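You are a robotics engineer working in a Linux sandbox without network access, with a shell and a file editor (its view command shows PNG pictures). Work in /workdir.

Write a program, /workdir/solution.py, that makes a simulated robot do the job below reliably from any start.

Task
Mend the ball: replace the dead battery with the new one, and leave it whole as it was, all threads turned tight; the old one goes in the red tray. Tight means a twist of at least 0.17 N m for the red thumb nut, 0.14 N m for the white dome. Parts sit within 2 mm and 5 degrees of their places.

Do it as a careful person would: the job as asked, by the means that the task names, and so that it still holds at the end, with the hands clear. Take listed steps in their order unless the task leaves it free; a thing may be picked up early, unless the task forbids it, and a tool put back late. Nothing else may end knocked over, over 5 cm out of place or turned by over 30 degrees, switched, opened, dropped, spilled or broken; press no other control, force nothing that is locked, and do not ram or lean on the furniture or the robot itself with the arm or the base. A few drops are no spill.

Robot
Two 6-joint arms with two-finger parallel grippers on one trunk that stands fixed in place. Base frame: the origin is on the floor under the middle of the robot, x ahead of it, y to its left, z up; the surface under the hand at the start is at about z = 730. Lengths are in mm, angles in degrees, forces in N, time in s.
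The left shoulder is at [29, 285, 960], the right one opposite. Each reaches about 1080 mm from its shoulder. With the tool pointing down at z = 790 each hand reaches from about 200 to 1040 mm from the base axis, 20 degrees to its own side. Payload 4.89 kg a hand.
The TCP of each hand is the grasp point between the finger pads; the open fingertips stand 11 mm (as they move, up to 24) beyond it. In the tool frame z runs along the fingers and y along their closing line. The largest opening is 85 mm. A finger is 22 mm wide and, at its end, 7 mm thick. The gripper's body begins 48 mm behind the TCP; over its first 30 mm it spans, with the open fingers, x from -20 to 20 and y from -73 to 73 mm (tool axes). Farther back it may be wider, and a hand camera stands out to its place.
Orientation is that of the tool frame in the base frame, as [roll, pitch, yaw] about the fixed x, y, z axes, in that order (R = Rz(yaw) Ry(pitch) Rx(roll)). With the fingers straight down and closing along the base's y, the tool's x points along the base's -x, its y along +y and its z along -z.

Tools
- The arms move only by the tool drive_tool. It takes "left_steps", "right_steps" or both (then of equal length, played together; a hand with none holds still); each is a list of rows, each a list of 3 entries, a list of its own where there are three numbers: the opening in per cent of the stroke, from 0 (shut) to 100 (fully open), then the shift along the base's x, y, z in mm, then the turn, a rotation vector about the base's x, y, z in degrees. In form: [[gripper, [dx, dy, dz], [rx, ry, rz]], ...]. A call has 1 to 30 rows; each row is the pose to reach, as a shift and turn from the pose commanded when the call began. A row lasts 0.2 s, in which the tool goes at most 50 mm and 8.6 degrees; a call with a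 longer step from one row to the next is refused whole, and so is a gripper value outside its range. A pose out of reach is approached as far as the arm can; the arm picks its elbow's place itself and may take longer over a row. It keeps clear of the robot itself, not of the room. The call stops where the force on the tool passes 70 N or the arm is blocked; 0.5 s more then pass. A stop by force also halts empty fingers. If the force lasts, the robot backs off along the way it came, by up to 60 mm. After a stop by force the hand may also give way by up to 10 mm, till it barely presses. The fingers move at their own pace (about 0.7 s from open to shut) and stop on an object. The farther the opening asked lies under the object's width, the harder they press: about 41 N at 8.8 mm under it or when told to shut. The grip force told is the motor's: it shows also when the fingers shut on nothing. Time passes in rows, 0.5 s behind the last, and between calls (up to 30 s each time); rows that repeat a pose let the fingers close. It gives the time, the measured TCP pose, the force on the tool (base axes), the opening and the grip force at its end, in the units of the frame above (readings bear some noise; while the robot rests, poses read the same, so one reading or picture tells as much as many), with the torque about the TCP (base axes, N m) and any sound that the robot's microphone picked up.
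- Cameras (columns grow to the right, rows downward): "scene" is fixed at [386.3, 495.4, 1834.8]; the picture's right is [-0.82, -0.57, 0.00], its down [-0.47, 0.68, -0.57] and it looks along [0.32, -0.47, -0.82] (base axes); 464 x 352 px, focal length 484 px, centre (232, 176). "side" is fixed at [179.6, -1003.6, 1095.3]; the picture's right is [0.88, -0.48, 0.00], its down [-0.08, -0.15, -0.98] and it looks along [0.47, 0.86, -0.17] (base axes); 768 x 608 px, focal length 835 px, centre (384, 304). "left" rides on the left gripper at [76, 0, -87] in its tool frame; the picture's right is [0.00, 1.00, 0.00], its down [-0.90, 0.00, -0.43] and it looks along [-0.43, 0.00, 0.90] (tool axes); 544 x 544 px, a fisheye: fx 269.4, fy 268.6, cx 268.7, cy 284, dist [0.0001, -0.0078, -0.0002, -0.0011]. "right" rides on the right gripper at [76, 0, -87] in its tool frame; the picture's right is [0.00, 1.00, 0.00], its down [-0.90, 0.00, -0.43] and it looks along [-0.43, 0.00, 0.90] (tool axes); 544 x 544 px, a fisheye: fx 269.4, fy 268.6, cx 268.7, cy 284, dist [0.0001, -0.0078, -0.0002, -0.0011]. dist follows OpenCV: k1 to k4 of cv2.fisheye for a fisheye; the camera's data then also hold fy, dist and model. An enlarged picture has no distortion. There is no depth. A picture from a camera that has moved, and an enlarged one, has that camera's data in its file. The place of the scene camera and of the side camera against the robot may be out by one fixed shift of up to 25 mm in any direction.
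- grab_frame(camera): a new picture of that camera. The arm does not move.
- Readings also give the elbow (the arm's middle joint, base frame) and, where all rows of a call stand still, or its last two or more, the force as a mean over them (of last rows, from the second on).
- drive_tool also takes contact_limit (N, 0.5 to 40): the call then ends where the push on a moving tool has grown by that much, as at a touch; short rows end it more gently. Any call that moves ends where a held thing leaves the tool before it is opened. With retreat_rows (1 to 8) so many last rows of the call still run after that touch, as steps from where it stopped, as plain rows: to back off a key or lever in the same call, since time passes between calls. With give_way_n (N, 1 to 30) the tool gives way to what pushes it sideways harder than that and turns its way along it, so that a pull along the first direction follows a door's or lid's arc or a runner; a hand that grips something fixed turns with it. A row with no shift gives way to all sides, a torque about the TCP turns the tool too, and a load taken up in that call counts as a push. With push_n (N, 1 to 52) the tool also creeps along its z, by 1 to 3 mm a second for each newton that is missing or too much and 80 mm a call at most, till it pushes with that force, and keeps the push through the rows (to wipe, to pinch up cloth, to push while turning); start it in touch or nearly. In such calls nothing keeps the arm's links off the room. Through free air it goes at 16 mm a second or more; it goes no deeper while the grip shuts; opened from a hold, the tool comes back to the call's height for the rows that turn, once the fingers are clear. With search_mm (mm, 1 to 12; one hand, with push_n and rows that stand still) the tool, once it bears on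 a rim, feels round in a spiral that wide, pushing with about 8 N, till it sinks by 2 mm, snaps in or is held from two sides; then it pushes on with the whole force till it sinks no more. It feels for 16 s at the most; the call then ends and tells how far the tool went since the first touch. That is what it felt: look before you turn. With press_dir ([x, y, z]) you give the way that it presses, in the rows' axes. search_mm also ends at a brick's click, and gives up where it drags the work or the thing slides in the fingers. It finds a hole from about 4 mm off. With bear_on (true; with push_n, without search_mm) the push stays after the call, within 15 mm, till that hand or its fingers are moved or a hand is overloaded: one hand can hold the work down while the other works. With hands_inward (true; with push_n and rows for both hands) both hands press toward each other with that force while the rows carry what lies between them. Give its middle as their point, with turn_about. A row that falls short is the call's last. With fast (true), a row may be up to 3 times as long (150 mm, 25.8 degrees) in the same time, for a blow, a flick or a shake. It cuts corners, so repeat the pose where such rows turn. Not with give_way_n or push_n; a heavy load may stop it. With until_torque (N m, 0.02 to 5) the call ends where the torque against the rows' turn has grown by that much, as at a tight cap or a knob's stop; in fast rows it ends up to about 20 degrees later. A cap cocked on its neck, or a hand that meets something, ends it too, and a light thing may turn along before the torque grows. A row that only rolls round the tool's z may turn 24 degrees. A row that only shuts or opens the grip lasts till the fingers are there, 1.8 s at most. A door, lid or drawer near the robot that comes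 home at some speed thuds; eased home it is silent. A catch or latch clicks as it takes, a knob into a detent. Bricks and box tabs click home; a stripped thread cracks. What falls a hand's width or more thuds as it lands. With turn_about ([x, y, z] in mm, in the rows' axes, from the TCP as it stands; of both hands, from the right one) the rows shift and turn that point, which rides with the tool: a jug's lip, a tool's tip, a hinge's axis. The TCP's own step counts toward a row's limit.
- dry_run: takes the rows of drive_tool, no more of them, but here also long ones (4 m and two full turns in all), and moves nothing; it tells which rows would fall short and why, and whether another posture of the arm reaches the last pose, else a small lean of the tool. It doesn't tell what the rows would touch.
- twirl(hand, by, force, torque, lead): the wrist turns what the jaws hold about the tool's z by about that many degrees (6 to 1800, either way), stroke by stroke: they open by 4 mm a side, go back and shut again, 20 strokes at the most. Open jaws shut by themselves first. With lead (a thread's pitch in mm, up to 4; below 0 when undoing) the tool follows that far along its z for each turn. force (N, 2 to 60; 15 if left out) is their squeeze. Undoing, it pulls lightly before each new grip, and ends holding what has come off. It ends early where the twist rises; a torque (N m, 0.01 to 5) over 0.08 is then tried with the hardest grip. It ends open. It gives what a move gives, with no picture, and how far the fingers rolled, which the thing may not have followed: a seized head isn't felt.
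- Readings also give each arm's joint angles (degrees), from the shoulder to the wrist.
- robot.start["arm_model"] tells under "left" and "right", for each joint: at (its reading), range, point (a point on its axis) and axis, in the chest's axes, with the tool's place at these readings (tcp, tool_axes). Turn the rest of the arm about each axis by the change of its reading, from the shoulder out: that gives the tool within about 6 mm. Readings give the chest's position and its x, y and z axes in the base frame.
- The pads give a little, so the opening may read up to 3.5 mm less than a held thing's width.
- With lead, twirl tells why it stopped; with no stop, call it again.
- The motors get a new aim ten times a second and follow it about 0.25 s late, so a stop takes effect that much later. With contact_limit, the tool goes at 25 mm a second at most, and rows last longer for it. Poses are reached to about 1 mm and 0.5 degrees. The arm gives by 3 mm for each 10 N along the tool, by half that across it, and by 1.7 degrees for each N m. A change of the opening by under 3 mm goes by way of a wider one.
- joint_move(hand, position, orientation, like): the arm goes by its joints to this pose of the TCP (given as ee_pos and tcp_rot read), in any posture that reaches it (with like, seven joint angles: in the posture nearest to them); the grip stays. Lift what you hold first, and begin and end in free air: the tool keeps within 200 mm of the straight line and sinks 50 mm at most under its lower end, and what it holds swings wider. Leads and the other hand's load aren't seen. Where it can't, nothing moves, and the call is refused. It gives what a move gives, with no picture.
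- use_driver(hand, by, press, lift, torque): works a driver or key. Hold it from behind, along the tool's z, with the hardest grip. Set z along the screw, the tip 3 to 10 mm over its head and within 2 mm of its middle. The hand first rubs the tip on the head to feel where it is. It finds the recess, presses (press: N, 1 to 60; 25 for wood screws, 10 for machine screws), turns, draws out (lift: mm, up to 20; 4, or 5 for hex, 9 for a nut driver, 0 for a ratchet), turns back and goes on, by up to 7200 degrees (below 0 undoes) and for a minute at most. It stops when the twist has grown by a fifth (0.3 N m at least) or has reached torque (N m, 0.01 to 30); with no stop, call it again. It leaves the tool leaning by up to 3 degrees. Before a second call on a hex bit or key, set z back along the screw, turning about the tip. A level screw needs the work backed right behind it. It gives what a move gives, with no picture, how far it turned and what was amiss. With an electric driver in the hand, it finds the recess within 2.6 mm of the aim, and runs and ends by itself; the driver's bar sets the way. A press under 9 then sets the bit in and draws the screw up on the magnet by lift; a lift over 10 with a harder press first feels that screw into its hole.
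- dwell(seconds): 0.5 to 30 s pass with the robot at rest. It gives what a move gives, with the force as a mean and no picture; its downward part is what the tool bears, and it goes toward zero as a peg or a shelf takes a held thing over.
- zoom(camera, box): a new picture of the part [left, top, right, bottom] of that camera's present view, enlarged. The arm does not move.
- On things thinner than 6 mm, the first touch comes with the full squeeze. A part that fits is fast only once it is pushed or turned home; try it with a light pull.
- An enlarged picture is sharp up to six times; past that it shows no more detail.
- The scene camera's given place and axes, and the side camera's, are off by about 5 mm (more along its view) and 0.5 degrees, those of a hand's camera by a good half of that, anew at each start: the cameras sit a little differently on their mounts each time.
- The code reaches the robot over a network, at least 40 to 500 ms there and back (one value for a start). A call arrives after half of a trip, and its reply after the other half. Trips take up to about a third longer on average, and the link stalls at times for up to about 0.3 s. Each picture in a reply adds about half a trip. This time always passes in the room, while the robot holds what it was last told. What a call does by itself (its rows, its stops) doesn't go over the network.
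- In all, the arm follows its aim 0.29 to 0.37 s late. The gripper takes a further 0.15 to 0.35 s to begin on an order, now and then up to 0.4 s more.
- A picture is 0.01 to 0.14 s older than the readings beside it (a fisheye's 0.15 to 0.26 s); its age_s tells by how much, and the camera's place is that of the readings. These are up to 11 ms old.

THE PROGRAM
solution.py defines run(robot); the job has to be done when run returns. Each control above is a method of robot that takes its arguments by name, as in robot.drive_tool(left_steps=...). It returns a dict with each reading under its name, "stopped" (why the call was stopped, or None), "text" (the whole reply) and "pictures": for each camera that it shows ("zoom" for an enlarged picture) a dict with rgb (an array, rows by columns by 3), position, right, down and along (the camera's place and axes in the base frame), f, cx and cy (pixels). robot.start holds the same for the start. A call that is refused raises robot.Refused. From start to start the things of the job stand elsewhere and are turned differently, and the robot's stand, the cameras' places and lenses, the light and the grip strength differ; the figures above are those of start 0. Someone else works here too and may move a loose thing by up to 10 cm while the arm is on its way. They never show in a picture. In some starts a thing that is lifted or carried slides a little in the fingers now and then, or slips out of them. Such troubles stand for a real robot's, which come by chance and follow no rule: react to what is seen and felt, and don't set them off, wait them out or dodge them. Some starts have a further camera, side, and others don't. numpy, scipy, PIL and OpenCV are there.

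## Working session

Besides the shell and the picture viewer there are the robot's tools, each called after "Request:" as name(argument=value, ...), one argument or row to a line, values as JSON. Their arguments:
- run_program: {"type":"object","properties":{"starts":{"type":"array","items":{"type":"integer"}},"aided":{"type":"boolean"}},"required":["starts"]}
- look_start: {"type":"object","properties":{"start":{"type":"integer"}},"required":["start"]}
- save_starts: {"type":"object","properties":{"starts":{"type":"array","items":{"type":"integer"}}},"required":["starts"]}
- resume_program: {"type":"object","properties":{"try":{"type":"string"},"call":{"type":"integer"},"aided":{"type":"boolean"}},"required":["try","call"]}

Start 0 reads:
t: 0.0
left_ee_pos: [532.2, 175.2, 1095.1]
left_tcp_rot: [-180.0, 0.0, 180.0]
left_ft_force: [0.7, -0.2, -0.3]
left_moment: [0.02, 0.01, 0.02]
left_gripper_width: 85.2
left_grip_force: 0.0
left_joint angles: [12.8, 3.5, 0.0, 93.5, 96.9, 90.0, 12.8]
left_elbow: [82.8, 408.2, 1385.0]
right_ee_pos: [636.0, -275.8, 1026.7]
right_tcp_rot: [-180.0, 0.0, 180.0]
right_ft_force: [0.8, -0.1, -0.2]
right_moment: [0.0, -0.01, 0.0]
right_gripper_width: 85.0
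right_grip_force: 0.0
right_joint angles: [1.0, 13.7, 0.0, 91.7, 105.4, 90.0, 1.0]
right_elbow: [159.8, -412.0, 1373.2]
chest position: [0.1, 0.0, 960.1]
chest axes: [[1.0, 0.0, 0.0], [0.0, 1.0, 0.0], [0.0, 0.0, 1.0]]
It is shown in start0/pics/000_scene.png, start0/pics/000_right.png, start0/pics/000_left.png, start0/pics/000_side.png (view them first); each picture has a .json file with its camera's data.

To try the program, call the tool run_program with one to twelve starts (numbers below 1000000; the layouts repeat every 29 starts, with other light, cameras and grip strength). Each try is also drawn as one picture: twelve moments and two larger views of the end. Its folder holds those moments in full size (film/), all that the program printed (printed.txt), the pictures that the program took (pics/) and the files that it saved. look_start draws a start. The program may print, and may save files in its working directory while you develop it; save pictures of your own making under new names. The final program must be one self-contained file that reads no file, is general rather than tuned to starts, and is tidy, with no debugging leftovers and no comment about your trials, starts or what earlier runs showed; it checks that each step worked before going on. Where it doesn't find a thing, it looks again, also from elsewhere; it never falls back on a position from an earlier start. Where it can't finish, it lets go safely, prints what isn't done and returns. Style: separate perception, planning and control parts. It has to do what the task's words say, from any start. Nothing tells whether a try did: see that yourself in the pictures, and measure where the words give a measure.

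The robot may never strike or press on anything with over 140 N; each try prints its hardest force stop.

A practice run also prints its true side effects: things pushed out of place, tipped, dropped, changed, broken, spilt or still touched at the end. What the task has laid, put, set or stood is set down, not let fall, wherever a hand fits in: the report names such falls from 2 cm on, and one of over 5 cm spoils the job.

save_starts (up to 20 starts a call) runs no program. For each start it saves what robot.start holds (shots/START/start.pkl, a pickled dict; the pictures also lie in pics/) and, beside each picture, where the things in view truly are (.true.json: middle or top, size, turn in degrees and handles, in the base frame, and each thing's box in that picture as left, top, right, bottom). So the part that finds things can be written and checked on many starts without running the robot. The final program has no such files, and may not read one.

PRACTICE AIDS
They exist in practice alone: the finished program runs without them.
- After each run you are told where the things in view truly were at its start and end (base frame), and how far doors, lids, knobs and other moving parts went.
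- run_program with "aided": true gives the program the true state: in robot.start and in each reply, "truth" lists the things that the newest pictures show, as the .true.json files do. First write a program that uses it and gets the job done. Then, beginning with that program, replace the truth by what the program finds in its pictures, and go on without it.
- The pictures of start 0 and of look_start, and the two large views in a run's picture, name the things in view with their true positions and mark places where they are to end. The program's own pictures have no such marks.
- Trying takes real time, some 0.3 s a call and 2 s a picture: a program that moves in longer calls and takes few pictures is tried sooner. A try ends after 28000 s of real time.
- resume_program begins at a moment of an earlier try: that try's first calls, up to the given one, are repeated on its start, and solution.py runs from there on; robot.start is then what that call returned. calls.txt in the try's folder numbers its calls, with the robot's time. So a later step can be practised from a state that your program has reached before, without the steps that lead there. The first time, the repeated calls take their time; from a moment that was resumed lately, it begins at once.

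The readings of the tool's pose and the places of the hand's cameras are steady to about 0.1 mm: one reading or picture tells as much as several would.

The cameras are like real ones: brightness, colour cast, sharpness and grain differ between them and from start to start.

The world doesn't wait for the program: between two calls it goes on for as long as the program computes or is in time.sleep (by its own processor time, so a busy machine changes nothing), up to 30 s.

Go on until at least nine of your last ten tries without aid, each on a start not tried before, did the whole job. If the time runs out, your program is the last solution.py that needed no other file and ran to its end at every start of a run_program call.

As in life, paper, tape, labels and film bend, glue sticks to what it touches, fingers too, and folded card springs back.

```bash
cd /workdir; ls -laR . | head -60; nproc; free -g; python3 -V; pip list 2>/dev/null | head -50
```

```text
.:
total 16
drwxr-xr-x  4 agent agent 4096 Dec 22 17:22 .
drwxr-xr-x 22 root  root  4096 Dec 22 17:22 ..
drwxr-xr-x  2 agent agent 4096 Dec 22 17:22 pics
drwxr-xr-x  3 agent agent 4096 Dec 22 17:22 start0

./pics:
total 8
drwxr-xr-x 2 agent agent 4096 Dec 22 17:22 .
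drwxr-xr-x 4 agent agent 4096 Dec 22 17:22 ..

./start0:
total 12
drwxr-xr-x 3 agent agent 4096 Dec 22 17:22 .
drwxr-xr-x 4 agent agent 4096 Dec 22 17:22 ..
drwxr-xr-x 2 agent agent 4096 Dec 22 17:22 pics

./start0/pics:
total 1616
drwxr-xr-x 2 agent agent   4096 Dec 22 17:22 .
drwxr-xr-x 3 agent agent   4096 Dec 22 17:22 ..
-rw-r--r-- 1 agent agent    272 Jan  1  1970 000_left.json
-rw-r--r-- 1 agent agent 373879 Jan  1  1970 000_left.png
-rw-r--r-- 1 agent agent    273 Jan  1  1970 000_right.json
-rw-r--r-- 1 agent agent 370804 Jan  1  1970 000_right.png
-rw-r--r-- 1 agent agent    195 Jan  1  1970 000_scene.json
-rw-r--r-- 1 agent agent 244954 Jan  1  1970 000_scene.png
-rw-r--r-- 1 agent agent    197 Jan  1  1970 000_side.json
-rw-r--r-- 1 agent agent 633752 Jan  1  1970 000_side.png
2
               total        used        free      shared  buff/cache   available
Mem:               3           0           3           0           0           3
Swap:              0           0           0
Python 3.13.15
```

View /workdir/start0/pics/000_scene.png

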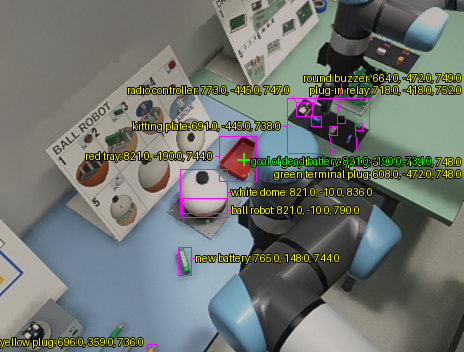

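View /workdir/start0/pics/000_right.png

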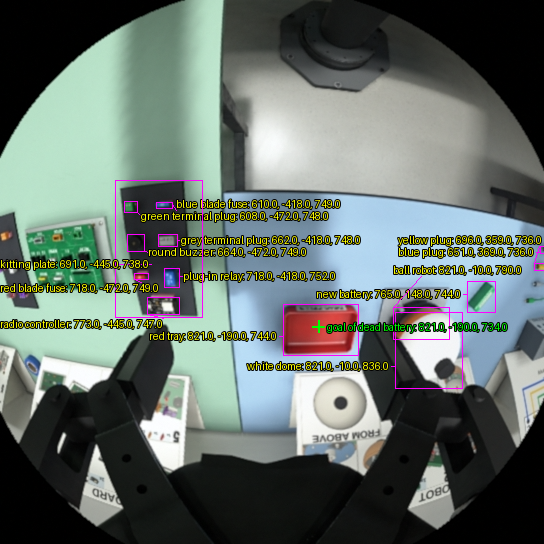

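View /workdir/start0/pics/000_left.png

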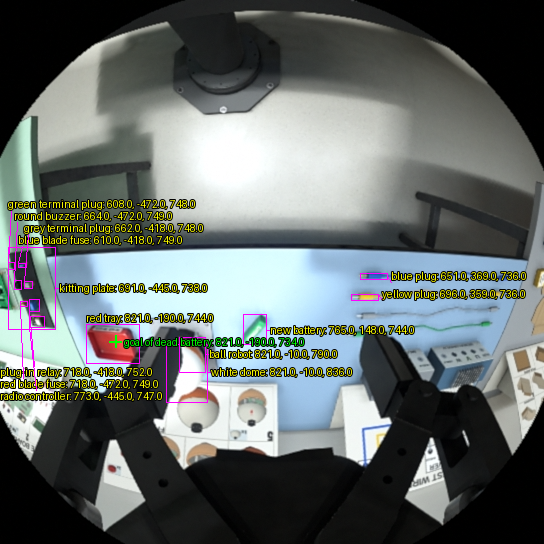

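View /workdir/start0/pics/000_side.png

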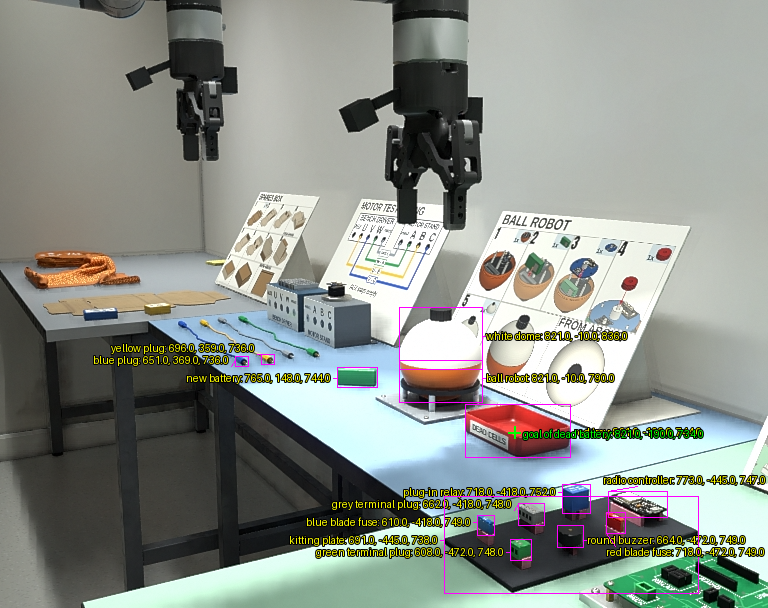

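Request:
save_starts(
  starts=[0,1,2,3,4,5,6,7,8,9,10,11,12,13,14,15,16,17,18,19],
)

```text
shots/0: start.pkl, pics/000_scene.true.json, pics/000_right.true.json, pics/000_left.true.json, pics/000_side.true.json
shots/1: start.pkl, pics/000_scene.true.json, pics/000_right.true.json, pics/000_left.true.json, pics/000_side.true.json
shots/2: start.pkl, pics/000_scene.true.json, pics/000_right.true.json, pics/000_left.true.json, pics/000_side.true.json
shots/3: start.pkl, pics/000_scene.true.json, pics/000_right.true.json, pics/000_left.true.json, pics/000_side.true.json
shots/4: start.pkl, pics/000_scene.true.json, pics/000_right.true.json, pics/000_left.true.json, pics/000_side.true.json
shots/5: start.pkl, pics/000_scene.true.json, pics/000_right.true.json, pics/000_left.true.json, pics/000_side.true.json
shots/6: start.pkl, pics/000_scene.true.json, pics/000_right.true.json, pics/000_left.true.json, pics/000_side.true.json
shots/7: start.pkl, pics/000_scene.true.json, pics/000_right.true.json, pics/000_left.true.json, pics/000_side.true.json
shots/8: start.pkl, pics/000_scene.true.json, pics/000_right.true.json, pics/000_left.true.json, pics/000_side.true.json
shots/9: start.pkl, pics/000_scene.true.json, pics/000_right.true.json, pics/000_left.true.json, pics/000_side.true.json
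shots/10: start.pkl, pics/000_scene.true.json, pics/000_right.true.json, pics/000_left.true.json, pics/000_side.true.json
shots/11: start.pkl, pics/000_scene.true.json, pics/000_right.true.json, pics/000_left.true.json, pics/000_side.true.json
shots/12: start.pkl, pics/000_scene.true.json, pics/000_right.true.json, pics/000_left.true.json, pics/000_side.true.json
shots/13: start.pkl, pics/000_scene.true.json, pics/000_right.true.json, pics/000_left.true.json, pics/000_side.true.json
shots/14: start.pkl, pics/000_scene.true.json, pics/000_right.true.json, pics/000_left.true.json, pics/000_side.true.json
shots/15: start.pkl, pics/000_scene.true.json, pics/000_right.true.json, pics/000_left.true.json, pics/000_side.true.json
shots/16: start.pkl, pics/000_scene.true.json, pics/000_right.true.json, pics/000_left.true.json, pics/000_side.true.json
shots/17: start.pkl, pics/000_scene.true.json, pics/000_right.true.json, pics/000_left.true.json, pics/000_side.true.json
shots/18: start.pkl, pics/000_scene.true.json, pics/000_right.true.json, pics/000_left.true.json, pics/000_side.true.json
shots/19: start.pkl, pics/000_scene.true.json, pics/000_right.true.json, pics/000_left.true.json, pics/000_side.true.json
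```

```bash
cd /workdir; cat start0/pics/*.json; python3 -c "
import numpy, scipy, cv2, PIL
print(numpy.__version__, scipy.__version__, cv2.__version__, PIL.__version__)
try:
  import matplotlib; print('mpl')
except Exception as e: print(e)
"
```

```text
{"position": [457.1, 174.5, 1182.6], "right": [-0.0019, 1.0, -0.0002], "down": [0.9021, 0.0018, 0.4315], "along": [0.4315, 0.0006, -0.9021], "f": 269.4, "cx": 268.7, "cy": 284.0, "fy": 268.6, "dist": [0.0001, -0.0078, -0.0002, -0.0011], "model": "fisheye", "age_s": 0.205}{"position": [559.3, -276.1, 1113.3], "right": [-0.0017, 1.0, -0.0001], "down": [0.9021, 0.0016, 0.4315], "along": [0.4315, 0.0007, -0.9021], "f": 269.4, "cx": 268.7, "cy": 284.0, "fy": 268.6, "dist": [0.0001, -0.0078, -0.0002, -0.0011], "model": "fisheye", "age_s": 0.238}{"position": [386.3, 495.4, 1834.8], "right": [-0.8218, -0.5698, 0.0], "down": [-0.4687, 0.676, -0.5687], "along": [0.324, -0.4673, -0.8226], "f": 483.6, "cx": 232.0, "cy": 176.0, "age_s": 0.027}{"position": [179.6, -1003.6, 1095.3], "right": [0.8764, -0.4816, 0.0], "down": [-0.0837, -0.1523, -0.9848], "along": [0.4743, 0.863, -0.1738], "f": 835.2, "cx": 384.0, "cy": 304.0, "age_s": 0.025}2.3.5 1.16.1 4.12.0 12.3.0
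No module named 'matplotlib'
```

```bash
cd /workdir; ls shots/0 shots/0/pics; cat shots/0/pics/000_side.true.json; echo; python3 -c "
import pickle
s=pickle.load(open('shots/0/start.pkl','rb'))
for k,v in s.items():
    if k=='pictures':
        for c,p in v.items(): print(c,{a:(b if a!='rgb' else b.shape) for a,b in p.items()})
    else: print(k,repr(v))
"
```

```text
shots/0:
pics
start.pkl

shots/0/pics:
000_left.json
000_left.png
000_left.true.json
000_right.json
000_right.png
000_right.true.json
000_scene.json
000_scene.png
000_scene.true.json
000_side.json
000_side.png
000_side.true.json
{"time_s": 0.0, "things": [{"name": "new battery", "centre": [765.0, 148.0, 744.0], "size": [63.0, 16.0, 28.0], "yaw": 143.0, "tilt": 0, "foot_top_z": [730.0, 758.0], "box": [337, 367, 377, 387]}, {"name": "white dome", "centre": [821.0, -10.0, 836.0], "size": [121.0, 121.0, 74.0], "yaw": -90.0, "tilt": 0, "foot_top_z": [799.0, 873.0], "box": [399, 307, 482, 369]}, {"name": "ball scrap", "top": [821.0, -190.0, 734.0], "size": [114.0, 79.0], "yaw": -90.0}, {"name": "blue blade fuse", "centre": [610.0, -418.0, 749.0], "size": [5.0, 19.0, 19.0], "yaw": 0.0, "tilt": 0, "foot_top_z": [739.0, 758.0], "box": [477, 515, 494, 535]}, {"name": "grey terminal plug", "centre": [662.0, -418.0, 748.0], "size": [22.0, 13.0, 19.0], "yaw": -90.0, "tilt": 0, "foot_top_z": [739.0, 758.0], "box": [518, 503, 544, 525]}, {"name": "plug-in relay", "centre": [718.0, -418.0, 752.0], "size": [22.0, 15.0, 28.0], "yaw": 0.0, "tilt": 0, "foot_top_z": [738.0, 766.0], "box": [562, 484, 590, 513]}, {"name": "round buzzer", "centre": [664.0, -472.0, 749.0], "size": [22.0, 22.0, 17.0], "yaw": -90.0, "tilt": 0, "foot_top_z": [740.0, 757.0], "box": [557, 525, 583, 547]}, {"name": "green terminal plug", "centre": [608.0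, -472.0, 748.0], "size": [12.0, 13.0, 19.0], "yaw": -90.0, "tilt": 0, "foot_top_z": [739.0, 758.0], "box": [510, 539, 531, 560]}, {"name": "kitting plate", "centre": [691.0, -445.0, 738.0], "size": [104.0, 220.0, 16.0], "yaw": -90.0, "tilt": 0, "foot_top_z": [730.0, 746.0], "box": [444, 496, 698, 593]}, {"name": "red blade fuse", "centre": [718.0, -472.0, 749.0], "size": [5.0, 19.0, 19.0], "yaw": 0.0, "tilt": 0, "foot_top_z": [739.0, 758.0], "box": [606, 512, 625, 533]}, {"name": "radio controller", "centre": [773.0, -445.0, 747.0], "size": [52.0, 29.0, 13.0], "yaw": -90.0, "tilt": 0, "foot_top_z": [740.0, 753.0], "box": [608, 491, 667, 517]}, {"name": "red tray", "centre": [821.0, -190.0, 744.0], "size": [120.0, 85.0, 28.0], "yaw": -90.0, "tilt": 0, "foot_top_z": [730.0, 758.0], "box": [465, 404, 570, 457]}, {"name": "ball robot", "centre": [821.0, -10.0, 790.0], "size": [120.0, 120.0, 108.0], "yaw": -90.0, "tilt": 0, "foot_top_z": [736.0, 844.0], "box": [399, 360, 482, 402]}, {"name": "blue plug", "centre": [651.0, 369.0, 736.0], "size": [12.0, 12.0, 46.0], "yaw": 90.0, "tilt": 90, "foot_top_z": [730.0, 742.0], "box": [235, 356, 248, 366]}, {"name": "yellow plug", "centre": [696.0, 359.0, 736.0], "size": [12.0, 12.0, 46.0], "yaw": 90.0, "tilt": 90, "foot_top_z": [730.0, 742.0], "box": [261, 354, 274, 364]}]}
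stopped None
text 't: 0.0\nleft_ee_pos: [532.2, 175.2, 1095.1]\nleft_tcp_rot: [-180.0, 0.0, 180.0]\nleft_ft_force: [0.7, -0.2, -0.3]\nleft_moment: [0.02, 0.01, 0.02]\nleft_gripper_width: 85.2\nleft_grip_force: 0.0\nleft_joint angles: [12.8, 3.5, 0.0, 93.5, 96.9, 90.0, 12.8]\nleft_elbow: [82.8, 408.2, 1385.0]\nright_ee_pos: [636.0, -275.8, 1026.7]\nright_tcp_rot: [-180.0, 0.0, 180.0]\nright_ft_force: [0.8, -0.1, -0.2]\nright_moment: [0.0, -0.01, 0.0]\nright_gripper_width: 85.0\nright_grip_force: 0.0\nright_joint angles: [1.0, 13.7, 0.0, 91.7, 105.4, 90.0, 1.0]\nright_elbow: [159.8, -412.0, 1373.2]\nchest position: [0.1, 0.0, 960.1]\nchest axes: [[1.0, 0.0, 0.0], [0.0, 1.0, 0.0], [0.0, 0.0, 1.0]]'
t 0.0
left_ee_pos [532.2, 175.2, 1095.1]
left_tcp_rot [-180.0, 0.0, 180.0]
left_ft_force [0.7, -0.2, -0.3]
left_moment [0.02, 0.01, 0.02]
left_gripper_width 85.2
left_grip_force 0.0
left_joint angles [12.8, 3.5, 0.0, 93.5, 96.9, 90.0, 12.8]
left_elbow [82.8, 408.2, 1385.0]
right_ee_pos [636.0, -275.8, 1026.7]
right_tcp_rot [-180.0, 0.0, 180.0]
right_ft_force [0.8, -0.1, -0.2]
right_moment [0.0, -0.01, 0.0]
right_gripper_width 85.0
right_grip_force 0.0
right_joint angles [1.0, 13.7, 0.0, 91.7, 105.4, 90.0, 1.0]
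right_elbow [159.8, -412.0, 1373.2]
chest position [0.1, 0.0, 960.1]
chest axes [[1.0, 0.0, 0.0], [0.0, 1.0, 0.0], [0.0, 0.0, 1.0]]
scene {'position': array([ 386.3,  495.4, 1834.8]), 'right': array([-0.8218, -0.5698,  0.    ]), 'down': array([-0.4687,  0.676 , -0.5687]), 'along': array([ 0.324 , -0.4673, -0.8226]), 'f': 483.6, 'cx': 232.0, 'cy': 176.0, 'age_s': 0.027, 'rgb': (352, 464, 3)}
right {'position': array([ 559.3, -276.1, 1113.3]), 'right': array([-1.7e-03,  1.0e+00, -1.0e-04]), 'down': array([0.9021, 0.0016, 0.4315]), 'along': array([ 4.315e-01,  7.000e-04, -9.021e-01]), 'f': 269.4, 'cx': 268.7, 'cy': 284.0, 'fy': 268.6, 'dist': array([ 0.0001, -0.0078, -0.0002, -0.0011]), 'model': 'fisheye', 'age_s': 0.238, 'rgb': (544, 544, 3)}
left {'position': array([ 457.1,  174.5, 1182.6]), 'right': array([-1.9e-03,  1.0e+00, -2.0e-04]), 'down': array([0.9021, 0.0018, 0.4315]), 'along': array([ 4.315e-01,  6.000e-04, -9.021e-01]), 'f': 269.4, 'cx': 268.7, 'cy': 284.0, 'fy': 268.6, 'dist': array([ 0.0001, -0.0078, -0.0002, -0.0011]), 'model': 'fisheye', 'age_s': 0.205, 'rgb': (544, 544, 3)}
side {'position': array([  179.6, -1003.6,  1095.3]), 'right': array([ 0.8764, -0.4816,  0.    ]), 'down': array([-0.0837, -0.1523, -0.9848]), 'along': array([ 0.4743,  0.863 , -0.1738]), 'f': 835.2, 'cx': 384.0, 'cy': 304.0, 'age_s': 0.025, 'rgb': (608, 768, 3)}
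arm_model {'left': {'at': [12.79, 3.47, 0.0, 93.45, 96.92, 90.0, 12.79], 'range': [[-170.0, 170.0], [-95.0, 112.0], [0.0, 0.0], [2.0, 164.0], [-66.0, 273.0], [-170.0, 170.0], [-175.0, 175.0]], 'point': [[60.0, 420.0, 0.0], [29.5, 285.4, 0.0], [29.5, 285.4, 0.0], [83.6, 407.5, 424.2], [463.1, 321.3, 376.9], [434.9, 197.5, 376.9], [532.4, 175.3, 276.9]], 'axis': [[0.0, 0.0, -1.0], [0.2214, 0.9752, 0.0], [0.0, 0.0, 0.0], [0.2214, 0.9752, 0.0], [-0.2214, -0.9752, 0.0], [0.9752, -0.2214, 0.0], [0.0001, 0.0001, 1.0]], 'slides': [False, False, False, False, False, False, False], 'tcp': [532.4, 175.3, 134.9], 'tool_axes': [[-1.0, 0.0, 0.0001], [0.0, 1.0, -0.0001], [-0.0001, -0.0001, -1.0]]}, 'right': {'at': [1.0, 13.68, 0.0, 91.74, 105.42, 90.0, 1.0], 'range': [[-170.0, 170.0], [-95.0, 112.0], [0.0, 0.0], [2.0, 164.0], [-66.0, 273.0], [-170.0, 170.0], [-175.0, 175.0]], 'point': [[60.0, -420.0, 0.0], [57.6, -282.0, 0.0], [57.6, -282.0, 0.0], [160.4, -411.2, 412.9], [538.2, -404.6, 308.8], [536.0, -277.7, 308.8], [636.0, -275.9, 208.8]], 'axis': [[0.0, 0.0, 1.0], [-0.0175, 0.9998, 0.0], [0.0, 0.0, 0.0], [-0.0175, 0.9998, 0.0], [0.0175, -0.9998, 0.0], [-0.9998, -0.0175, -0.0001], [0.0001, 0.0, -1.0]], 'slides': [False, False, False, False, False, False, False], 'tcp': [636.0, -275.9, 66.7], 'tool_axes': [[-1.0, 0.0, -0.0001], [0.0, 1.0, 0.0], [0.0001, 0.0, -1.0]]}}
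```

Request:
save_starts(
  starts=[20,21,22,23,24,25,26,27,28],
)

```text
shots/20: start.pkl, pics/000_scene.true.json, pics/000_right.true.json, pics/000_left.true.json, pics/000_side.true.json
shots/21: start.pkl, pics/000_scene.true.json, pics/000_right.true.json, pics/000_left.true.json, pics/000_side.true.json
shots/22: start.pkl, pics/000_scene.true.json, pics/000_right.true.json, pics/000_left.true.json, pics/000_side.true.json
shots/23: start.pkl, pics/000_scene.true.json, pics/000_right.true.json, pics/000_left.true.json, pics/000_side.true.json
shots/24: start.pkl, pics/000_scene.true.json, pics/000_right.true.json, pics/000_left.true.json, pics/000_side.true.json
shots/25: start.pkl, pics/000_scene.true.json, pics/000_right.true.json, pics/000_left.true.json, pics/000_side.true.json
shots/26: start.pkl, pics/000_scene.true.json, pics/000_right.true.json, pics/000_left.true.json, pics/000_side.true.json
shots/27: start.pkl, pics/000_scene.true.json, pics/000_right.true.json, pics/000_left.true.json, pics/000_side.true.json
shots/28: start.pkl, pics/000_scene.true.json, pics/000_right.true.json, pics/000_left.true.json, pics/000_side.true.json
```

```bash
cd /workdir; cat > /tmp/list.py <<'E'
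import pickle, json, glob
for s in range(29):
    st=pickle.load(open(f'shots/{s}/start.pkl','rb'))
    th={}
    for f in glob.glob(f'shots/{s}/pics/*.true.json'):
        for t in json.load(open(f))['things']: th[t['name']]=t
    print(s, list(st['pictures']), 'L',st['left_ee_pos'],st['left_tcp_rot'],'R',st['right_ee_pos'],st['right_tcp_rot'], 'chest',st['chest position'])
    for n in ['new battery','white dome','ball robot','red tray']:
        t=th.get(n)
        print('    ',n, t and (t['centre'],t['size'],t['yaw'],t['tilt'],t['foot_top_z']))
    print('     other',[n for n in th if n not in ['new battery','white dome','ball robot','red tray','ball scrap']])
E
python3 /tmp/list.py
```

```text
0 ['scene', 'right', 'left', 'side'] L [532.2, 175.2, 1095.1] [-180.0, 0.0, 180.0] R [636.0, -275.8, 1026.7] [-180.0, 0.0, 180.0] chest [0.1, 0.0, 960.1]
     new battery ([765.0, 148.0, 744.0], [63.0, 16.0, 28.0], 143.0, 0, [730.0, 758.0])
     white dome ([821.0, -10.0, 836.0], [121.0, 121.0, 74.0], -90.0, 0, [799.0, 873.0])
     ball robot ([821.0, -10.0, 790.0], [120.0, 120.0, 108.0], -90.0, 0, [736.0, 844.0])
     red tray ([821.0, -190.0, 744.0], [120.0, 85.0, 28.0], -90.0, 0, [730.0, 758.0])
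     other ['blue blade fuse', 'grey terminal plug', 'plug-in relay', 'round buzzer', 'green terminal plug', 'kitting plate', 'red blade fuse', 'radio controller', 'blue plug', 'yellow plug']
1 ['scene', 'right', 'left', 'side'] L [650.8, 348.0, 1067.6] [-180.0, 0.0, 180.0] R [537.7, -158.2, 1063.6] [-180.0, 0.0, -180.0] chest [-0.1, 0.0, 959.9]
     new battery ([696.0, 229.0, 744.0], [63.0, 16.0, 28.0], 46.0, 0, [730.0, 758.0])
     white dome ([771.0, 40.0, 836.0], [121.0, 121.0, 74.0], -90.0, 0, [799.0, 873.0])
     ball robot ([771.0, 40.0, 790.0], [120.0, 120.0, 108.0], -90.0, 0, [736.0, 844.0])
     red tray ([771.0, -140.0, 744.0], [120.0, 85.0, 28.0], -90.0, 0, [730.0, 758.0])
     other ['yellow plug', 'grey plug', 'blue plug', 'green plug', 'blue blade fuse', 'grey terminal plug', 'plug-in relay', 'green terminal plug', 'round buzzer', 'kitting plate', 'red blade fuse']
2 ['scene', 'right', 'left', 'side'] L [532.1, 176.1, 1100.0] [180.0, 0.0, -180.0] R [671.0, -354.5, 1038.8] [-179.8, 0.1, -179.9] chest [-0.1, 0.1, 960.1]
     new battery ([794.0, 203.0, 744.0], [63.0, 16.0, 28.0], -165.0, 0, [730.0, 758.0])
     white dome ([821.0, -10.0, 836.0], [121.0, 121.0, 74.0], -90.0, 0, [799.0, 873.0])
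     ball robot None
     red tray ([821.0, -190.0, 744.0], [120.0, 85.0, 28.0], -90.0, 0, [730.0, 758.0])
     other ['plug-in relay', 'grey terminal plug', 'blue blade fuse', 'round buzzer', 'red blade fuse', 'green terminal plug', 'kitting plate', 'radio controller', 'blue plug', 'yellow plug']
3 ['scene', 'right', 'left', 'side'] L [568.5, 253.9, 1097.1] [-180.0, 0.0, 180.0] R [548.1, -116.3, 1061.9] [-180.0, 0.0, 180.0] chest [0.0, 0.0, 960.0]
     new battery ([779.0, 314.0, 744.0], [63.0, 16.0, 28.0], 168.0, 0, [730.0, 758.0])
     white dome ([821.0, 90.0, 836.0], [121.0, 121.0, 74.0], -90.0, 0, [799.0, 873.0])
     ball robot ([821.0, 90.0, 790.0], [120.0, 120.0, 108.0], -90.0, 0, [736.0, 844.0])
     red tray ([821.0, -90.0, 744.0], [120.0, 85.0, 28.0], -90.0, 0, [730.0, 758.0])
     other ['blue blade fuse', 'grey terminal plug', 'plug-in relay', 'green terminal plug', 'round buzzer', 'kitting plate', 'blue plug', 'red blade fuse', 'yellow plug', 'radio controller']
4 ['scene', 'right', 'left', 'side'] L [561.4, 207.0, 1050.6] [-180.0, 0.0, -179.9] R [681.1, -329.6, 1053.0] [180.0, 0.0, -180.0] chest [-0.0, 0.0, 960.0]
     new battery ([852.0, 116.0, 744.0], [63.0, 16.0, 28.0], -43.0, 0, [730.0, 758.0])
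     white dome ([871.0, -60.0, 836.0], [121.0, 121.0, 74.0], -90.0, 0, [799.0, 873.0])
     ball robot ([871.0, -60.0, 790.0], [120.0, 120.0, 108.0], -90.0, 0, [736.0, 844.0])
     red tray ([871.0, -240.0, 744.0], [120.0, 85.0, 28.0], -90.0, 0, [730.0, 758.0])
     other ['blue blade fuse', 'grey terminal plug', 'plug-in relay', 'round buzzer', 'green terminal plug', 'blue plug', 'kitting plate', 'red blade fuse', 'radio controller', 'yellow plug', 'grey plug']
5 ['scene', 'right', 'left', 'side'] L [629.6, 424.5, 1013.1] [-180.0, 0.0, 180.0] R [650.8, -128.2, 1027.9] [180.0, 0.0, -180.0] chest [0.1, -0.1, 960.1]
     new battery ([766.0, 313.0, 744.0], [63.0, 16.0, 28.0], -4.0, 0, [730.0, 758.0])
     white dome ([771.0, 90.0, 836.0], [121.0, 121.0, 74.0], -90.0, 0, [799.0, 873.0])
     ball robot ([771.0, 90.0, 790.0], [120.0, 120.0, 108.0], -90.0, 0, [736.0, 844.0])
     red tray ([771.0, -90.0, 744.0], [120.0, 85.0, 28.0], -90.0, 0, [730.0, 758.0])
     other ['yellow plug', 'blue plug', 'grey plug', 'green plug', 'plug-in relay', 'grey terminal plug', 'blue blade fuse', 'radio controller', 'kitting plate', 'red blade fuse', 'round buzzer']
6 ['scene', 'right', 'left', 'side'] L [520.6, 207.4, 1076.1] [-180.0, 0.0, 180.0] R [517.1, -216.6, 1045.9] [180.0, 0.0, -180.0] chest [0.0, 0.0, 959.9]
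     new battery ([734.0, 239.0, 744.0], [63.0, 16.0, 28.0], -112.0, 0, [730.0, 758.0])
     white dome ([821.0, 40.0, 836.0], [121.0, 121.0, 74.0], -90.0, 0, [799.0, 873.0])
     ball robot None
     red tray ([821.0, -140.0, 744.0], [120.0, 85.0, 28.0], -90.0, 0, [730.0, 758.0])
     other ['blue blade fuse', 'grey terminal plug', 'green terminal plug', 'plug-in relay', 'round buzzer', 'kitting plate', 'red blade fuse', 'blue plug', 'radio controller', 'yellow plug']
7 ['scene', 'right', 'left', 'side'] L [627.4, 252.7, 1076.7] [180.0, 0.0, -180.0] R [512.4, -227.2, 1066.5] [-180.0, 0.0, -180.0] chest [-0.0, -0.0, 960.0]
     new battery ([688.0, 0.0, 744.0], [63.0, 16.0, 28.0], 123.0, 0, [730.0, 758.0])
     white dome ([821.0, -60.0, 836.0], [121.0, 121.0, 74.0], -90.0, 0, [799.0, 873.0])
     ball robot None
     red tray None
     other ['blue plug', 'yellow plug', 'grey plug', 'green plug', 'blue blade fuse', 'grey terminal plug', 'green terminal plug', 'plug-in relay']
8 ['scene', 'right', 'left', 'side'] L [674.9, 328.9, 1020.9] [180.0, 0.0, 180.0] R [546.0, -233.1, 1088.7] [180.0, 0.0, -180.0] chest [0.0, -0.0, 960.0]
     new battery ([636.0, 34.0, 744.0], [63.0, 16.0, 28.0], 5.0, 0, [730.0, 758.0])
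     white dome ([771.0, -10.0, 836.0], [121.0, 121.0, 74.0], -90.0, 0, [799.0, 873.0])
     ball robot ([771.0, -10.0, 790.0], [120.0, 120.0, 108.0], -90.0, 0, [736.0, 844.0])
     red tray ([771.0, -190.0, 744.0], [120.0, 85.0, 28.0], -90.0, 0, [730.0, 758.0])
     other ['yellow plug', 'grey plug', 'green plug', 'blue plug', 'blue blade fuse', 'grey terminal plug', 'plug-in relay', 'green terminal plug', 'round buzzer', 'kitting plate', 'red blade fuse']
9 ['scene', 'right', 'left', 'side'] L [536.0, 287.2, 1100.3] [-180.0, 0.0, -180.0] R [577.3, -189.8, 1113.3] [180.0, 0.0, -180.0] chest [-0.1, -0.1, 960.0]
     new battery ([787.0, 183.0, 744.0], [63.0, 16.0, 28.0], 136.0, 0, [730.0, 758.0])
     white dome ([771.0, 40.0, 836.0], [121.0, 121.0, 74.0], -90.0, 0, [799.0, 873.0])
     ball robot None
     red tray ([771.0, -140.0, 744.0], [120.0, 85.0, 28.0], -90.0, 0, [730.0, 758.0])
     other ['blue plug', 'yellow plug', 'blue blade fuse', 'grey terminal plug', 'plug-in relay', 'grey plug', 'green terminal plug', 'round buzzer', 'green plug', 'kitting plate', 'red blade fuse', 'radio controller']
10 ['scene', 'right', 'left', 'side'] L [496.0, 261.4, 1085.1] [-180.0, 0.0, 180.0] R [644.2, -227.3, 1062.7] [180.0, 0.0, 180.0] chest [0.1, -0.0, 960.0]
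     new battery ([851.0, 190.0, 744.0], [63.0, 16.0, 28.0], 132.0, 0, [730.0, 758.0])
     white dome ([821.0, -10.0, 836.0], [121.0, 121.0, 74.0], -90.0, 0, [799.0, 873.0])
     ball robot ([821.0, -10.0, 790.0], [120.0, 120.0, 108.0], -90.0, 0, [736.0, 844.0])
     red tray ([821.0, -190.0, 744.0], [120.0, 85.0, 28.0], -90.0, 0, [730.0, 758.0])
     other ['blue blade fuse', 'grey terminal plug', 'plug-in relay', 'round buzzer', 'kitting plate', 'green terminal plug', 'blue plug', 'radio controller', 'red blade fuse', 'yellow plug', 'grey plug']
11 ['scene', 'right', 'left', 'side'] L [491.4, 269.9, 1087.3] [180.0, 0.0, -180.0] R [532.8, -173.9, 1042.8] [-180.0, 0.0, -180.0] chest [0.0, -0.1, 959.9]
     new battery ([703.0, 116.0, 744.0], [63.0, 16.0, 28.0], 154.0, 0, [730.0, 758.0])
     white dome ([821.0, 140.0, 836.0], [121.0, 121.0, 74.0], -90.0, 0, [799.0, 873.0])
     ball robot None
     red tray ([821.0, -40.0, 744.0], [120.0, 85.0, 28.0], -90.0, 0, [730.0, 758.0])
     other ['blue blade fuse', 'grey terminal plug', 'green terminal plug', 'round buzzer', 'plug-in relay', 'kitting plate', 'red blade fuse', 'radio controller']
12 ['scene', 'right', 'left', 'side'] L [681.8, 288.4, 1031.6] [-180.0, 0.0, 180.0] R [584.0, -146.2, 1079.6] [-180.0, 0.0, -180.0] chest [-0.2, -0.1, 960.1]
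     new battery ([663.0, 53.0, 744.0], [63.0, 16.0, 28.0], -119.0, 0, [730.0, 758.0])
     white dome ([821.0, 90.0, 836.0], [121.0, 121.0, 74.0], -90.0, 0, [799.0, 873.0])
     ball robot ([821.0, 90.0, 790.0], [120.0, 120.0, 108.0], -90.0, 0, [736.0, 844.0])
     red tray ([821.0, -90.0, 744.0], [120.0, 85.0, 28.0], -90.0, 0, [730.0, 758.0])
     other ['yellow plug', 'blue plug', 'grey plug', 'green plug', 'blue blade fuse', 'grey terminal plug', 'plug-in relay', 'green terminal plug', 'round buzzer', 'kitting plate', 'red blade fuse']
13 ['scene', 'right', 'left', 'side'] L [568.9, 170.7, 1072.6] [-180.0, 0.0, 180.0] R [664.3, -410.8, 1098.5] [180.0, 0.0, 180.0] chest [-0.0, -0.0, 960.2]
     new battery ([682.0, 166.0, 744.0], [63.0, 16.0, 28.0], -123.0, 0, [730.0, 758.0])
     white dome ([771.0, -60.0, 836.0], [121.0, 121.0, 74.0], -90.0, 0, [799.0, 873.0])
     ball robot None
     red tray ([771.0, -240.0, 744.0], [120.0, 85.0, 28.0], -90.0, 0, [730.0, 758.0])
     other ['plug-in relay', 'grey terminal plug', 'radio controller', 'red blade fuse', 'blue blade fuse', 'round buzzer', 'blue plug', 'yellow plug', 'kitting plate', 'green terminal plug', 'grey plug', 'green plug']
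14 ['scene', 'right', 'left', 'side'] L [601.7, 246.1, 1030.4] [180.0, 0.0, -179.9] R [690.9, -329.5, 1020.8] [-180.0, 0.0, -180.0] chest [-0.0, -0.0, 959.9]
     new battery ([718.0, 149.0, 744.0], [63.0, 16.0, 28.0], -91.0, 0, [730.0, 758.0])
     white dome ([821.0, -10.0, 836.0], [121.0, 121.0, 74.0], -90.0, 0, [799.0, 873.0])
     ball robot None
     red tray ([821.0, -190.0, 744.0], [120.0, 85.0, 28.0], -90.0, 0, [730.0, 758.0])
     other ['plug-in relay', 'grey terminal plug', 'blue blade fuse', 'red blade fuse', 'radio controller', 'round buzzer', 'kitting plate', 'green terminal plug', 'blue plug', 'yellow plug', 'grey plug', 'green plug']
15 ['scene', 'right', 'left', 'side'] L [498.4, 256.5, 1082.5] [180.0, 0.0, 180.0] R [534.8, -168.0, 1089.5] [180.0, 0.0, -180.0] chest [-0.0, 0.1, 960.0]
     new battery ([949.0, 210.0, 744.0], [63.0, 16.0, 28.0], 63.0, 0, [730.0, 758.0])
     white dome ([871.0, 90.0, 836.0], [121.0, 121.0, 74.0], -90.0, 0, [799.0, 873.0])
     ball robot None
     red tray None
     other ['blue blade fuse', 'grey terminal plug', 'green terminal plug', 'round buzzer', 'plug-in relay', 'kitting plate']
16 ['scene', 'right', 'left', 'side'] L [539.0, 154.4, 1052.7] [-180.0, 0.0, -180.0] R [649.6, -271.7, 1006.3] [180.0, 0.0, -180.0] chest [-0.0, -0.0, 960.0]
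     new battery ([816.0, 79.0, 744.0], [63.0, 16.0, 28.0], -47.0, 0, [730.0, 758.0])
     white dome ([821.0, -60.0, 836.0], [121.0, 121.0, 74.0], -90.0, 0, [799.0, 873.0])
     ball robot ([821.0, -60.0, 790.0], [120.0, 120.0, 108.0], -90.0, 0, [736.0, 844.0])
     red tray ([821.0, -240.0, 744.0], [120.0, 85.0, 28.0], -90.0, 0, [730.0, 758.0])
     other ['grey terminal plug', 'blue blade fuse', 'plug-in relay', 'kitting plate', 'round buzzer', 'green terminal plug', 'radio controller', 'red blade fuse', 'blue plug', 'yellow plug', 'grey plug']
17 ['scene', 'right', 'left', 'side'] L [544.6, 267.4, 1009.4] [-180.0, 0.0, 180.0] R [531.2, -179.5, 1082.6] [-180.0, 0.0, 180.0] chest [-0.1, 0.1, 959.9]
     new battery ([675.0, 174.0, 744.0], [63.0, 16.0, 28.0], 89.0, 0, [730.0, 758.0])
     white dome ([771.0, 40.0, 836.0], [121.0, 121.0, 74.0], -90.0, 0, [799.0, 873.0])
     ball robot ([771.0, 40.0, 790.0], [120.0, 120.0, 108.0], -90.0, 0, [736.0, 844.0])
     red tray ([771.0, -140.0, 744.0], [120.0, 85.0, 28.0], -90.0, 0, [730.0, 758.0])
     other ['blue plug', 'yellow plug', 'grey plug', 'green plug', 'blue blade fuse', 'grey terminal plug', 'plug-in relay', 'green terminal plug', 'round buzzer', 'kitting plate', 'red blade fuse']
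18 ['scene', 'right', 'left', 'side'] L [527.7, 303.0, 1035.4] [-180.0, 0.0, 180.0] R [524.5, -197.2, 1108.1] [179.9, 0.0, 180.0] chest [-0.0, -0.1, 960.0]
     new battery ([778.0, 161.0, 744.0], [63.0, 16.0, 28.0], -87.0, 0, [730.0, 758.0])
     white dome ([771.0, 40.0, 836.0], [121.0, 121.0, 74.0], -90.0, 0, [799.0, 873.0])
     ball robot ([771.0, 40.0, 790.0], [120.0, 120.0, 108.0], -90.0, 0, [736.0, 844.0])
     red tray ([771.0, -140.0, 744.0], [120.0, 85.0, 28.0], -90.0, 0, [730.0, 758.0])
     other ['blue plug', 'yellow plug', 'grey plug', 'green plug', 'blue blade fuse', 'grey terminal plug', 'plug-in relay', 'green terminal plug', 'round buzzer', 'kitting plate', 'red blade fuse']
19 ['scene', 'right', 'left', 'side'] L [524.1, 198.5, 1100.7] [-180.0, 0.0, 180.0] R [537.2, -159.6, 1078.7] [180.0, 0.0, -180.0] chest [-0.0, -0.1, 959.9]
     new battery ([780.0, 152.0, 744.0], [63.0, 16.0, 28.0], -134.0, 0, [730.0, 758.0])
     white dome ([771.0, 40.0, 836.0], [121.0, 121.0, 74.0], -90.0, 0, [799.0, 873.0])
     ball robot ([771.0, 40.0, 790.0], [120.0, 120.0, 108.0], -90.0, 0, [736.0, 844.0])
     red tray ([771.0, -140.0, 744.0], [120.0, 85.0, 28.0], -90.0, 0, [730.0, 758.0])
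     other ['blue blade fuse', 'grey terminal plug', 'plug-in relay', 'green terminal plug', 'round buzzer', 'kitting plate', 'blue plug', 'red blade fuse', 'yellow plug', 'radio controller']
20 ['scene', 'right', 'left', 'side'] L [649.6, 387.1, 1035.9] [180.0, 0.0, 180.0] R [544.4, -132.4, 1104.2] [-180.0, 0.0, -180.0] chest [-0.1, -0.1, 960.0]
     new battery ([783.0, 271.0, 744.0], [63.0, 16.0, 28.0], 54.0, 0, [730.0, 758.0])
     white dome ([821.0, 90.0, 836.0], [121.0, 121.0, 74.0], -90.0, 0, [799.0, 873.0])
     ball robot ([821.0, 90.0, 790.0], [120.0, 120.0, 108.0], -90.0, 0, [736.0, 844.0])
     red tray ([673.0, 227.0, 744.0], [120.0, 85.0, 28.0], 71.0, 0, [730.0, 758.0])
     other ['blue plug', 'yellow plug', 'grey plug', 'green plug', 'blue blade fuse', 'grey terminal plug', 'plug-in relay', 'green terminal plug', 'round buzzer']
21 ['scene', 'right', 'left', 'side'] L [610.9, 265.5, 1081.0] [180.0, 0.0, -179.9] R [608.2, -318.1, 1112.7] [-180.0, 0.0, 180.0] chest [0.0, -0.0, 959.9]
     new battery ([636.0, 51.0, 744.0], [63.0, 16.0, 28.0], -50.0, 0, [730.0, 758.0])
     white dome ([771.0, -10.0, 836.0], [121.0, 121.0, 74.0], -90.0, 0, [799.0, 873.0])
     ball robot None
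     red tray ([771.0, -190.0, 744.0], [120.0, 85.0, 28.0], -90.0, 0, [730.0, 758.0])
     other ['yellow plug', 'blue plug', 'grey plug', 'plug-in relay', 'grey terminal plug', 'blue blade fuse', 'green plug', 'round buzzer', 'red blade fuse', 'green terminal plug', 'radio controller', 'kitting plate']
22 ['scene', 'right', 'left', 'side'] L [585.8, 245.0, 1014.3] [180.0, 0.0, -179.9] R [648.6, -297.3, 1108.5] [180.0, 0.0, -180.0] chest [0.0, -0.3, 960.0]
     new battery ([701.0, 165.0, 744.0], [63.0, 16.0, 28.0], 38.0, 0, [730.0, 758.0])
     white dome ([771.0, 40.0, 836.0], [121.0, 121.0, 74.0], -90.0, 0, [799.0, 873.0])
     ball robot ([771.0, 40.0, 790.0], [120.0, 120.0, 108.0], -90.0, 0, [736.0, 844.0])
     red tray None
     other ['yellow plug', 'blue plug', 'grey plug', 'plug-in relay', 'green plug', 'grey terminal plug', 'blue blade fuse', 'red blade fuse', 'radio controller', 'round buzzer', 'kitting plate', 'green terminal plug']
23 ['scene', 'right', 'left', 'side'] L [527.9, 282.2, 1031.4] [-180.0, 0.0, 180.0] R [564.6, -241.7, 1093.2] [-180.0, 0.0, 180.0] chest [-0.1, 0.1, 960.1]
     new battery ([748.0, 162.0, 744.0], [63.0, 16.0, 28.0], -52.0, 0, [730.0, 758.0])
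     white dome ([871.0, 90.0, 836.0], [121.0, 121.0, 74.0], -90.0, 0, [799.0, 873.0])
     ball robot None
     red tray None
     other ['blue blade fuse', 'green terminal plug', 'grey terminal plug', 'blue plug', 'round buzzer', 'plug-in relay', 'yellow plug', 'kitting plate', 'red blade fuse', 'radio controller', 'grey plug']
24 ['scene', 'right', 'left', 'side'] L [668.3, 242.6, 1070.1] [180.0, 0.0, -180.0] R [648.0, -213.6, 1048.3] [-180.0, 0.0, -180.0] chest [0.1, 0.1, 960.2]
     new battery ([787.0, 184.0, 744.0], [63.0, 16.0, 28.0], -126.0, 0, [730.0, 758.0])
     white dome ([771.0, 40.0, 836.0], [121.0, 121.0, 74.0], -90.0, 0, [799.0, 873.0])
     ball robot ([771.0, 40.0, 790.0], [120.0, 120.0, 108.0], -90.0, 0, [736.0, 844.0])
     red tray ([771.0, -140.0, 744.0], [120.0, 85.0, 28.0], -90.0, 0, [730.0, 758.0])
     other ['plug-in relay', 'grey terminal plug', 'blue blade fuse', 'radio controller', 'red blade fuse', 'kitting plate', 'round buzzer', 'green terminal plug', 'yellow plug', 'grey plug', 'green plug']
25 ['scene', 'right', 'left', 'side'] L [506.0, 240.8, 1048.0] [-180.0, 0.0, -180.0] R [607.8, -200.8, 1100.5] [-180.0, 0.0, -180.0] chest [-0.1, 0.1, 960.2]
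     new battery ([769.0, 138.0, 744.0], [63.0, 16.0, 28.0], 52.0, 0, [730.0, 758.0])
     white dome ([871.0, 90.0, 836.0], [121.0, 121.0, 74.0], -90.0, 0, [799.0, 873.0])
     ball robot None
     red tray None
     other ['blue blade fuse', 'grey terminal plug', 'green terminal plug', 'plug-in relay', 'round buzzer', 'kitting plate', 'red blade fuse', 'radio controller', 'blue plug']
26 ['scene', 'right', 'left', 'side'] L [520.7, 207.6, 1068.9] [-180.0, 0.0, 180.0] R [692.8, -339.5, 1018.0] [180.0, 0.0, 180.0] chest [0.0, -0.1, 960.0]
     new battery ([712.0, 145.0, 744.0], [63.0, 16.0, 28.0], -130.0, 0, [730.0, 758.0])
     white dome ([821.0, -10.0, 836.0], [121.0, 121.0, 74.0], -90.0, 0, [799.0, 873.0])
     ball robot ([821.0, -10.0, 790.0], [120.0, 120.0, 108.0], -90.0, 0, [736.0, 844.0])
     red tray ([821.0, -190.0, 744.0], [120.0, 85.0, 28.0], -90.0, 0, [730.0, 758.0])
     other ['plug-in relay', 'grey terminal plug', 'blue blade fuse', 'red blade fuse', 'round buzzer', 'radio controller', 'kitting plate', 'green terminal plug', 'blue plug', 'yellow plug', 'grey plug']
27 ['scene', 'right', 'left', 'side'] L [530.1, 181.9, 1062.9] [180.0, 0.0, 180.0] R [628.3, -215.9, 1107.3] [180.0, 0.0, 180.0] chest [-0.0, -0.1, 960.2]
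     new battery ([734.0, 162.0, 744.0], [63.0, 16.0, 28.0], 86.0, 0, [730.0, 758.0])
     white dome ([771.0, -10.0, 836.0], [121.0, 121.0, 74.0], -90.0, 0, [799.0, 873.0])
     ball robot ([771.0, -10.0, 790.0], [120.0, 120.0, 108.0], -90.0, 0, [736.0, 844.0])
     red tray ([771.0, -190.0, 744.0], [120.0, 85.0, 28.0], -90.0, 0, [730.0, 758.0])
     other ['blue plug', 'yellow plug', 'plug-in relay', 'grey terminal plug', 'blue blade fuse', 'grey plug', 'green plug', 'radio controller', 'kitting plate', 'round buzzer', 'red blade fuse']
28 ['scene', 'right', 'left', 'side'] L [568.4, 386.4, 1073.7] [-180.0, 0.0, 180.0] R [647.2, -232.1, 1069.1] [-180.0, 0.0, 180.0] chest [-0.0, -0.1, 959.8]
     new battery ([868.0, 274.0, 744.0], [63.0, 16.0, 28.0], -151.0, 0, [730.0, 758.0])
     white dome ([821.0, 90.0, 836.0], [121.0, 121.0, 74.0], -90.0, 0, [799.0, 873.0])
     ball robot None
     red tray ([821.0, -90.0, 744.0], [120.0, 85.0, 28.0], -90.0, 0, [730.0, 758.0])
     other ['blue blade fuse', 'grey terminal plug', 'plug-in relay', 'round buzzer', 'green terminal plug', 'red blade fuse', 'kitting plate', 'blue plug', 'radio controller', 'yellow plug', 'grey plug', 'green plug']
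```

```bash
cd /workdir; mkdir -p /tmp/v; python3 -c "
from PIL import Image
import glob
for k in range(3):
    W=Image.new('RGB',(464*4,352*3))
    for i in range(12):
        s=k*12+i
        if s>28: break
        W.paste(Image.open(f'shots/{s}/pics/000_scene.png'),(464*(i%4),352*(i//4)))
    W.save(f'/tmp/v/scene{k}.png')
"
```

```text
(no output)
```

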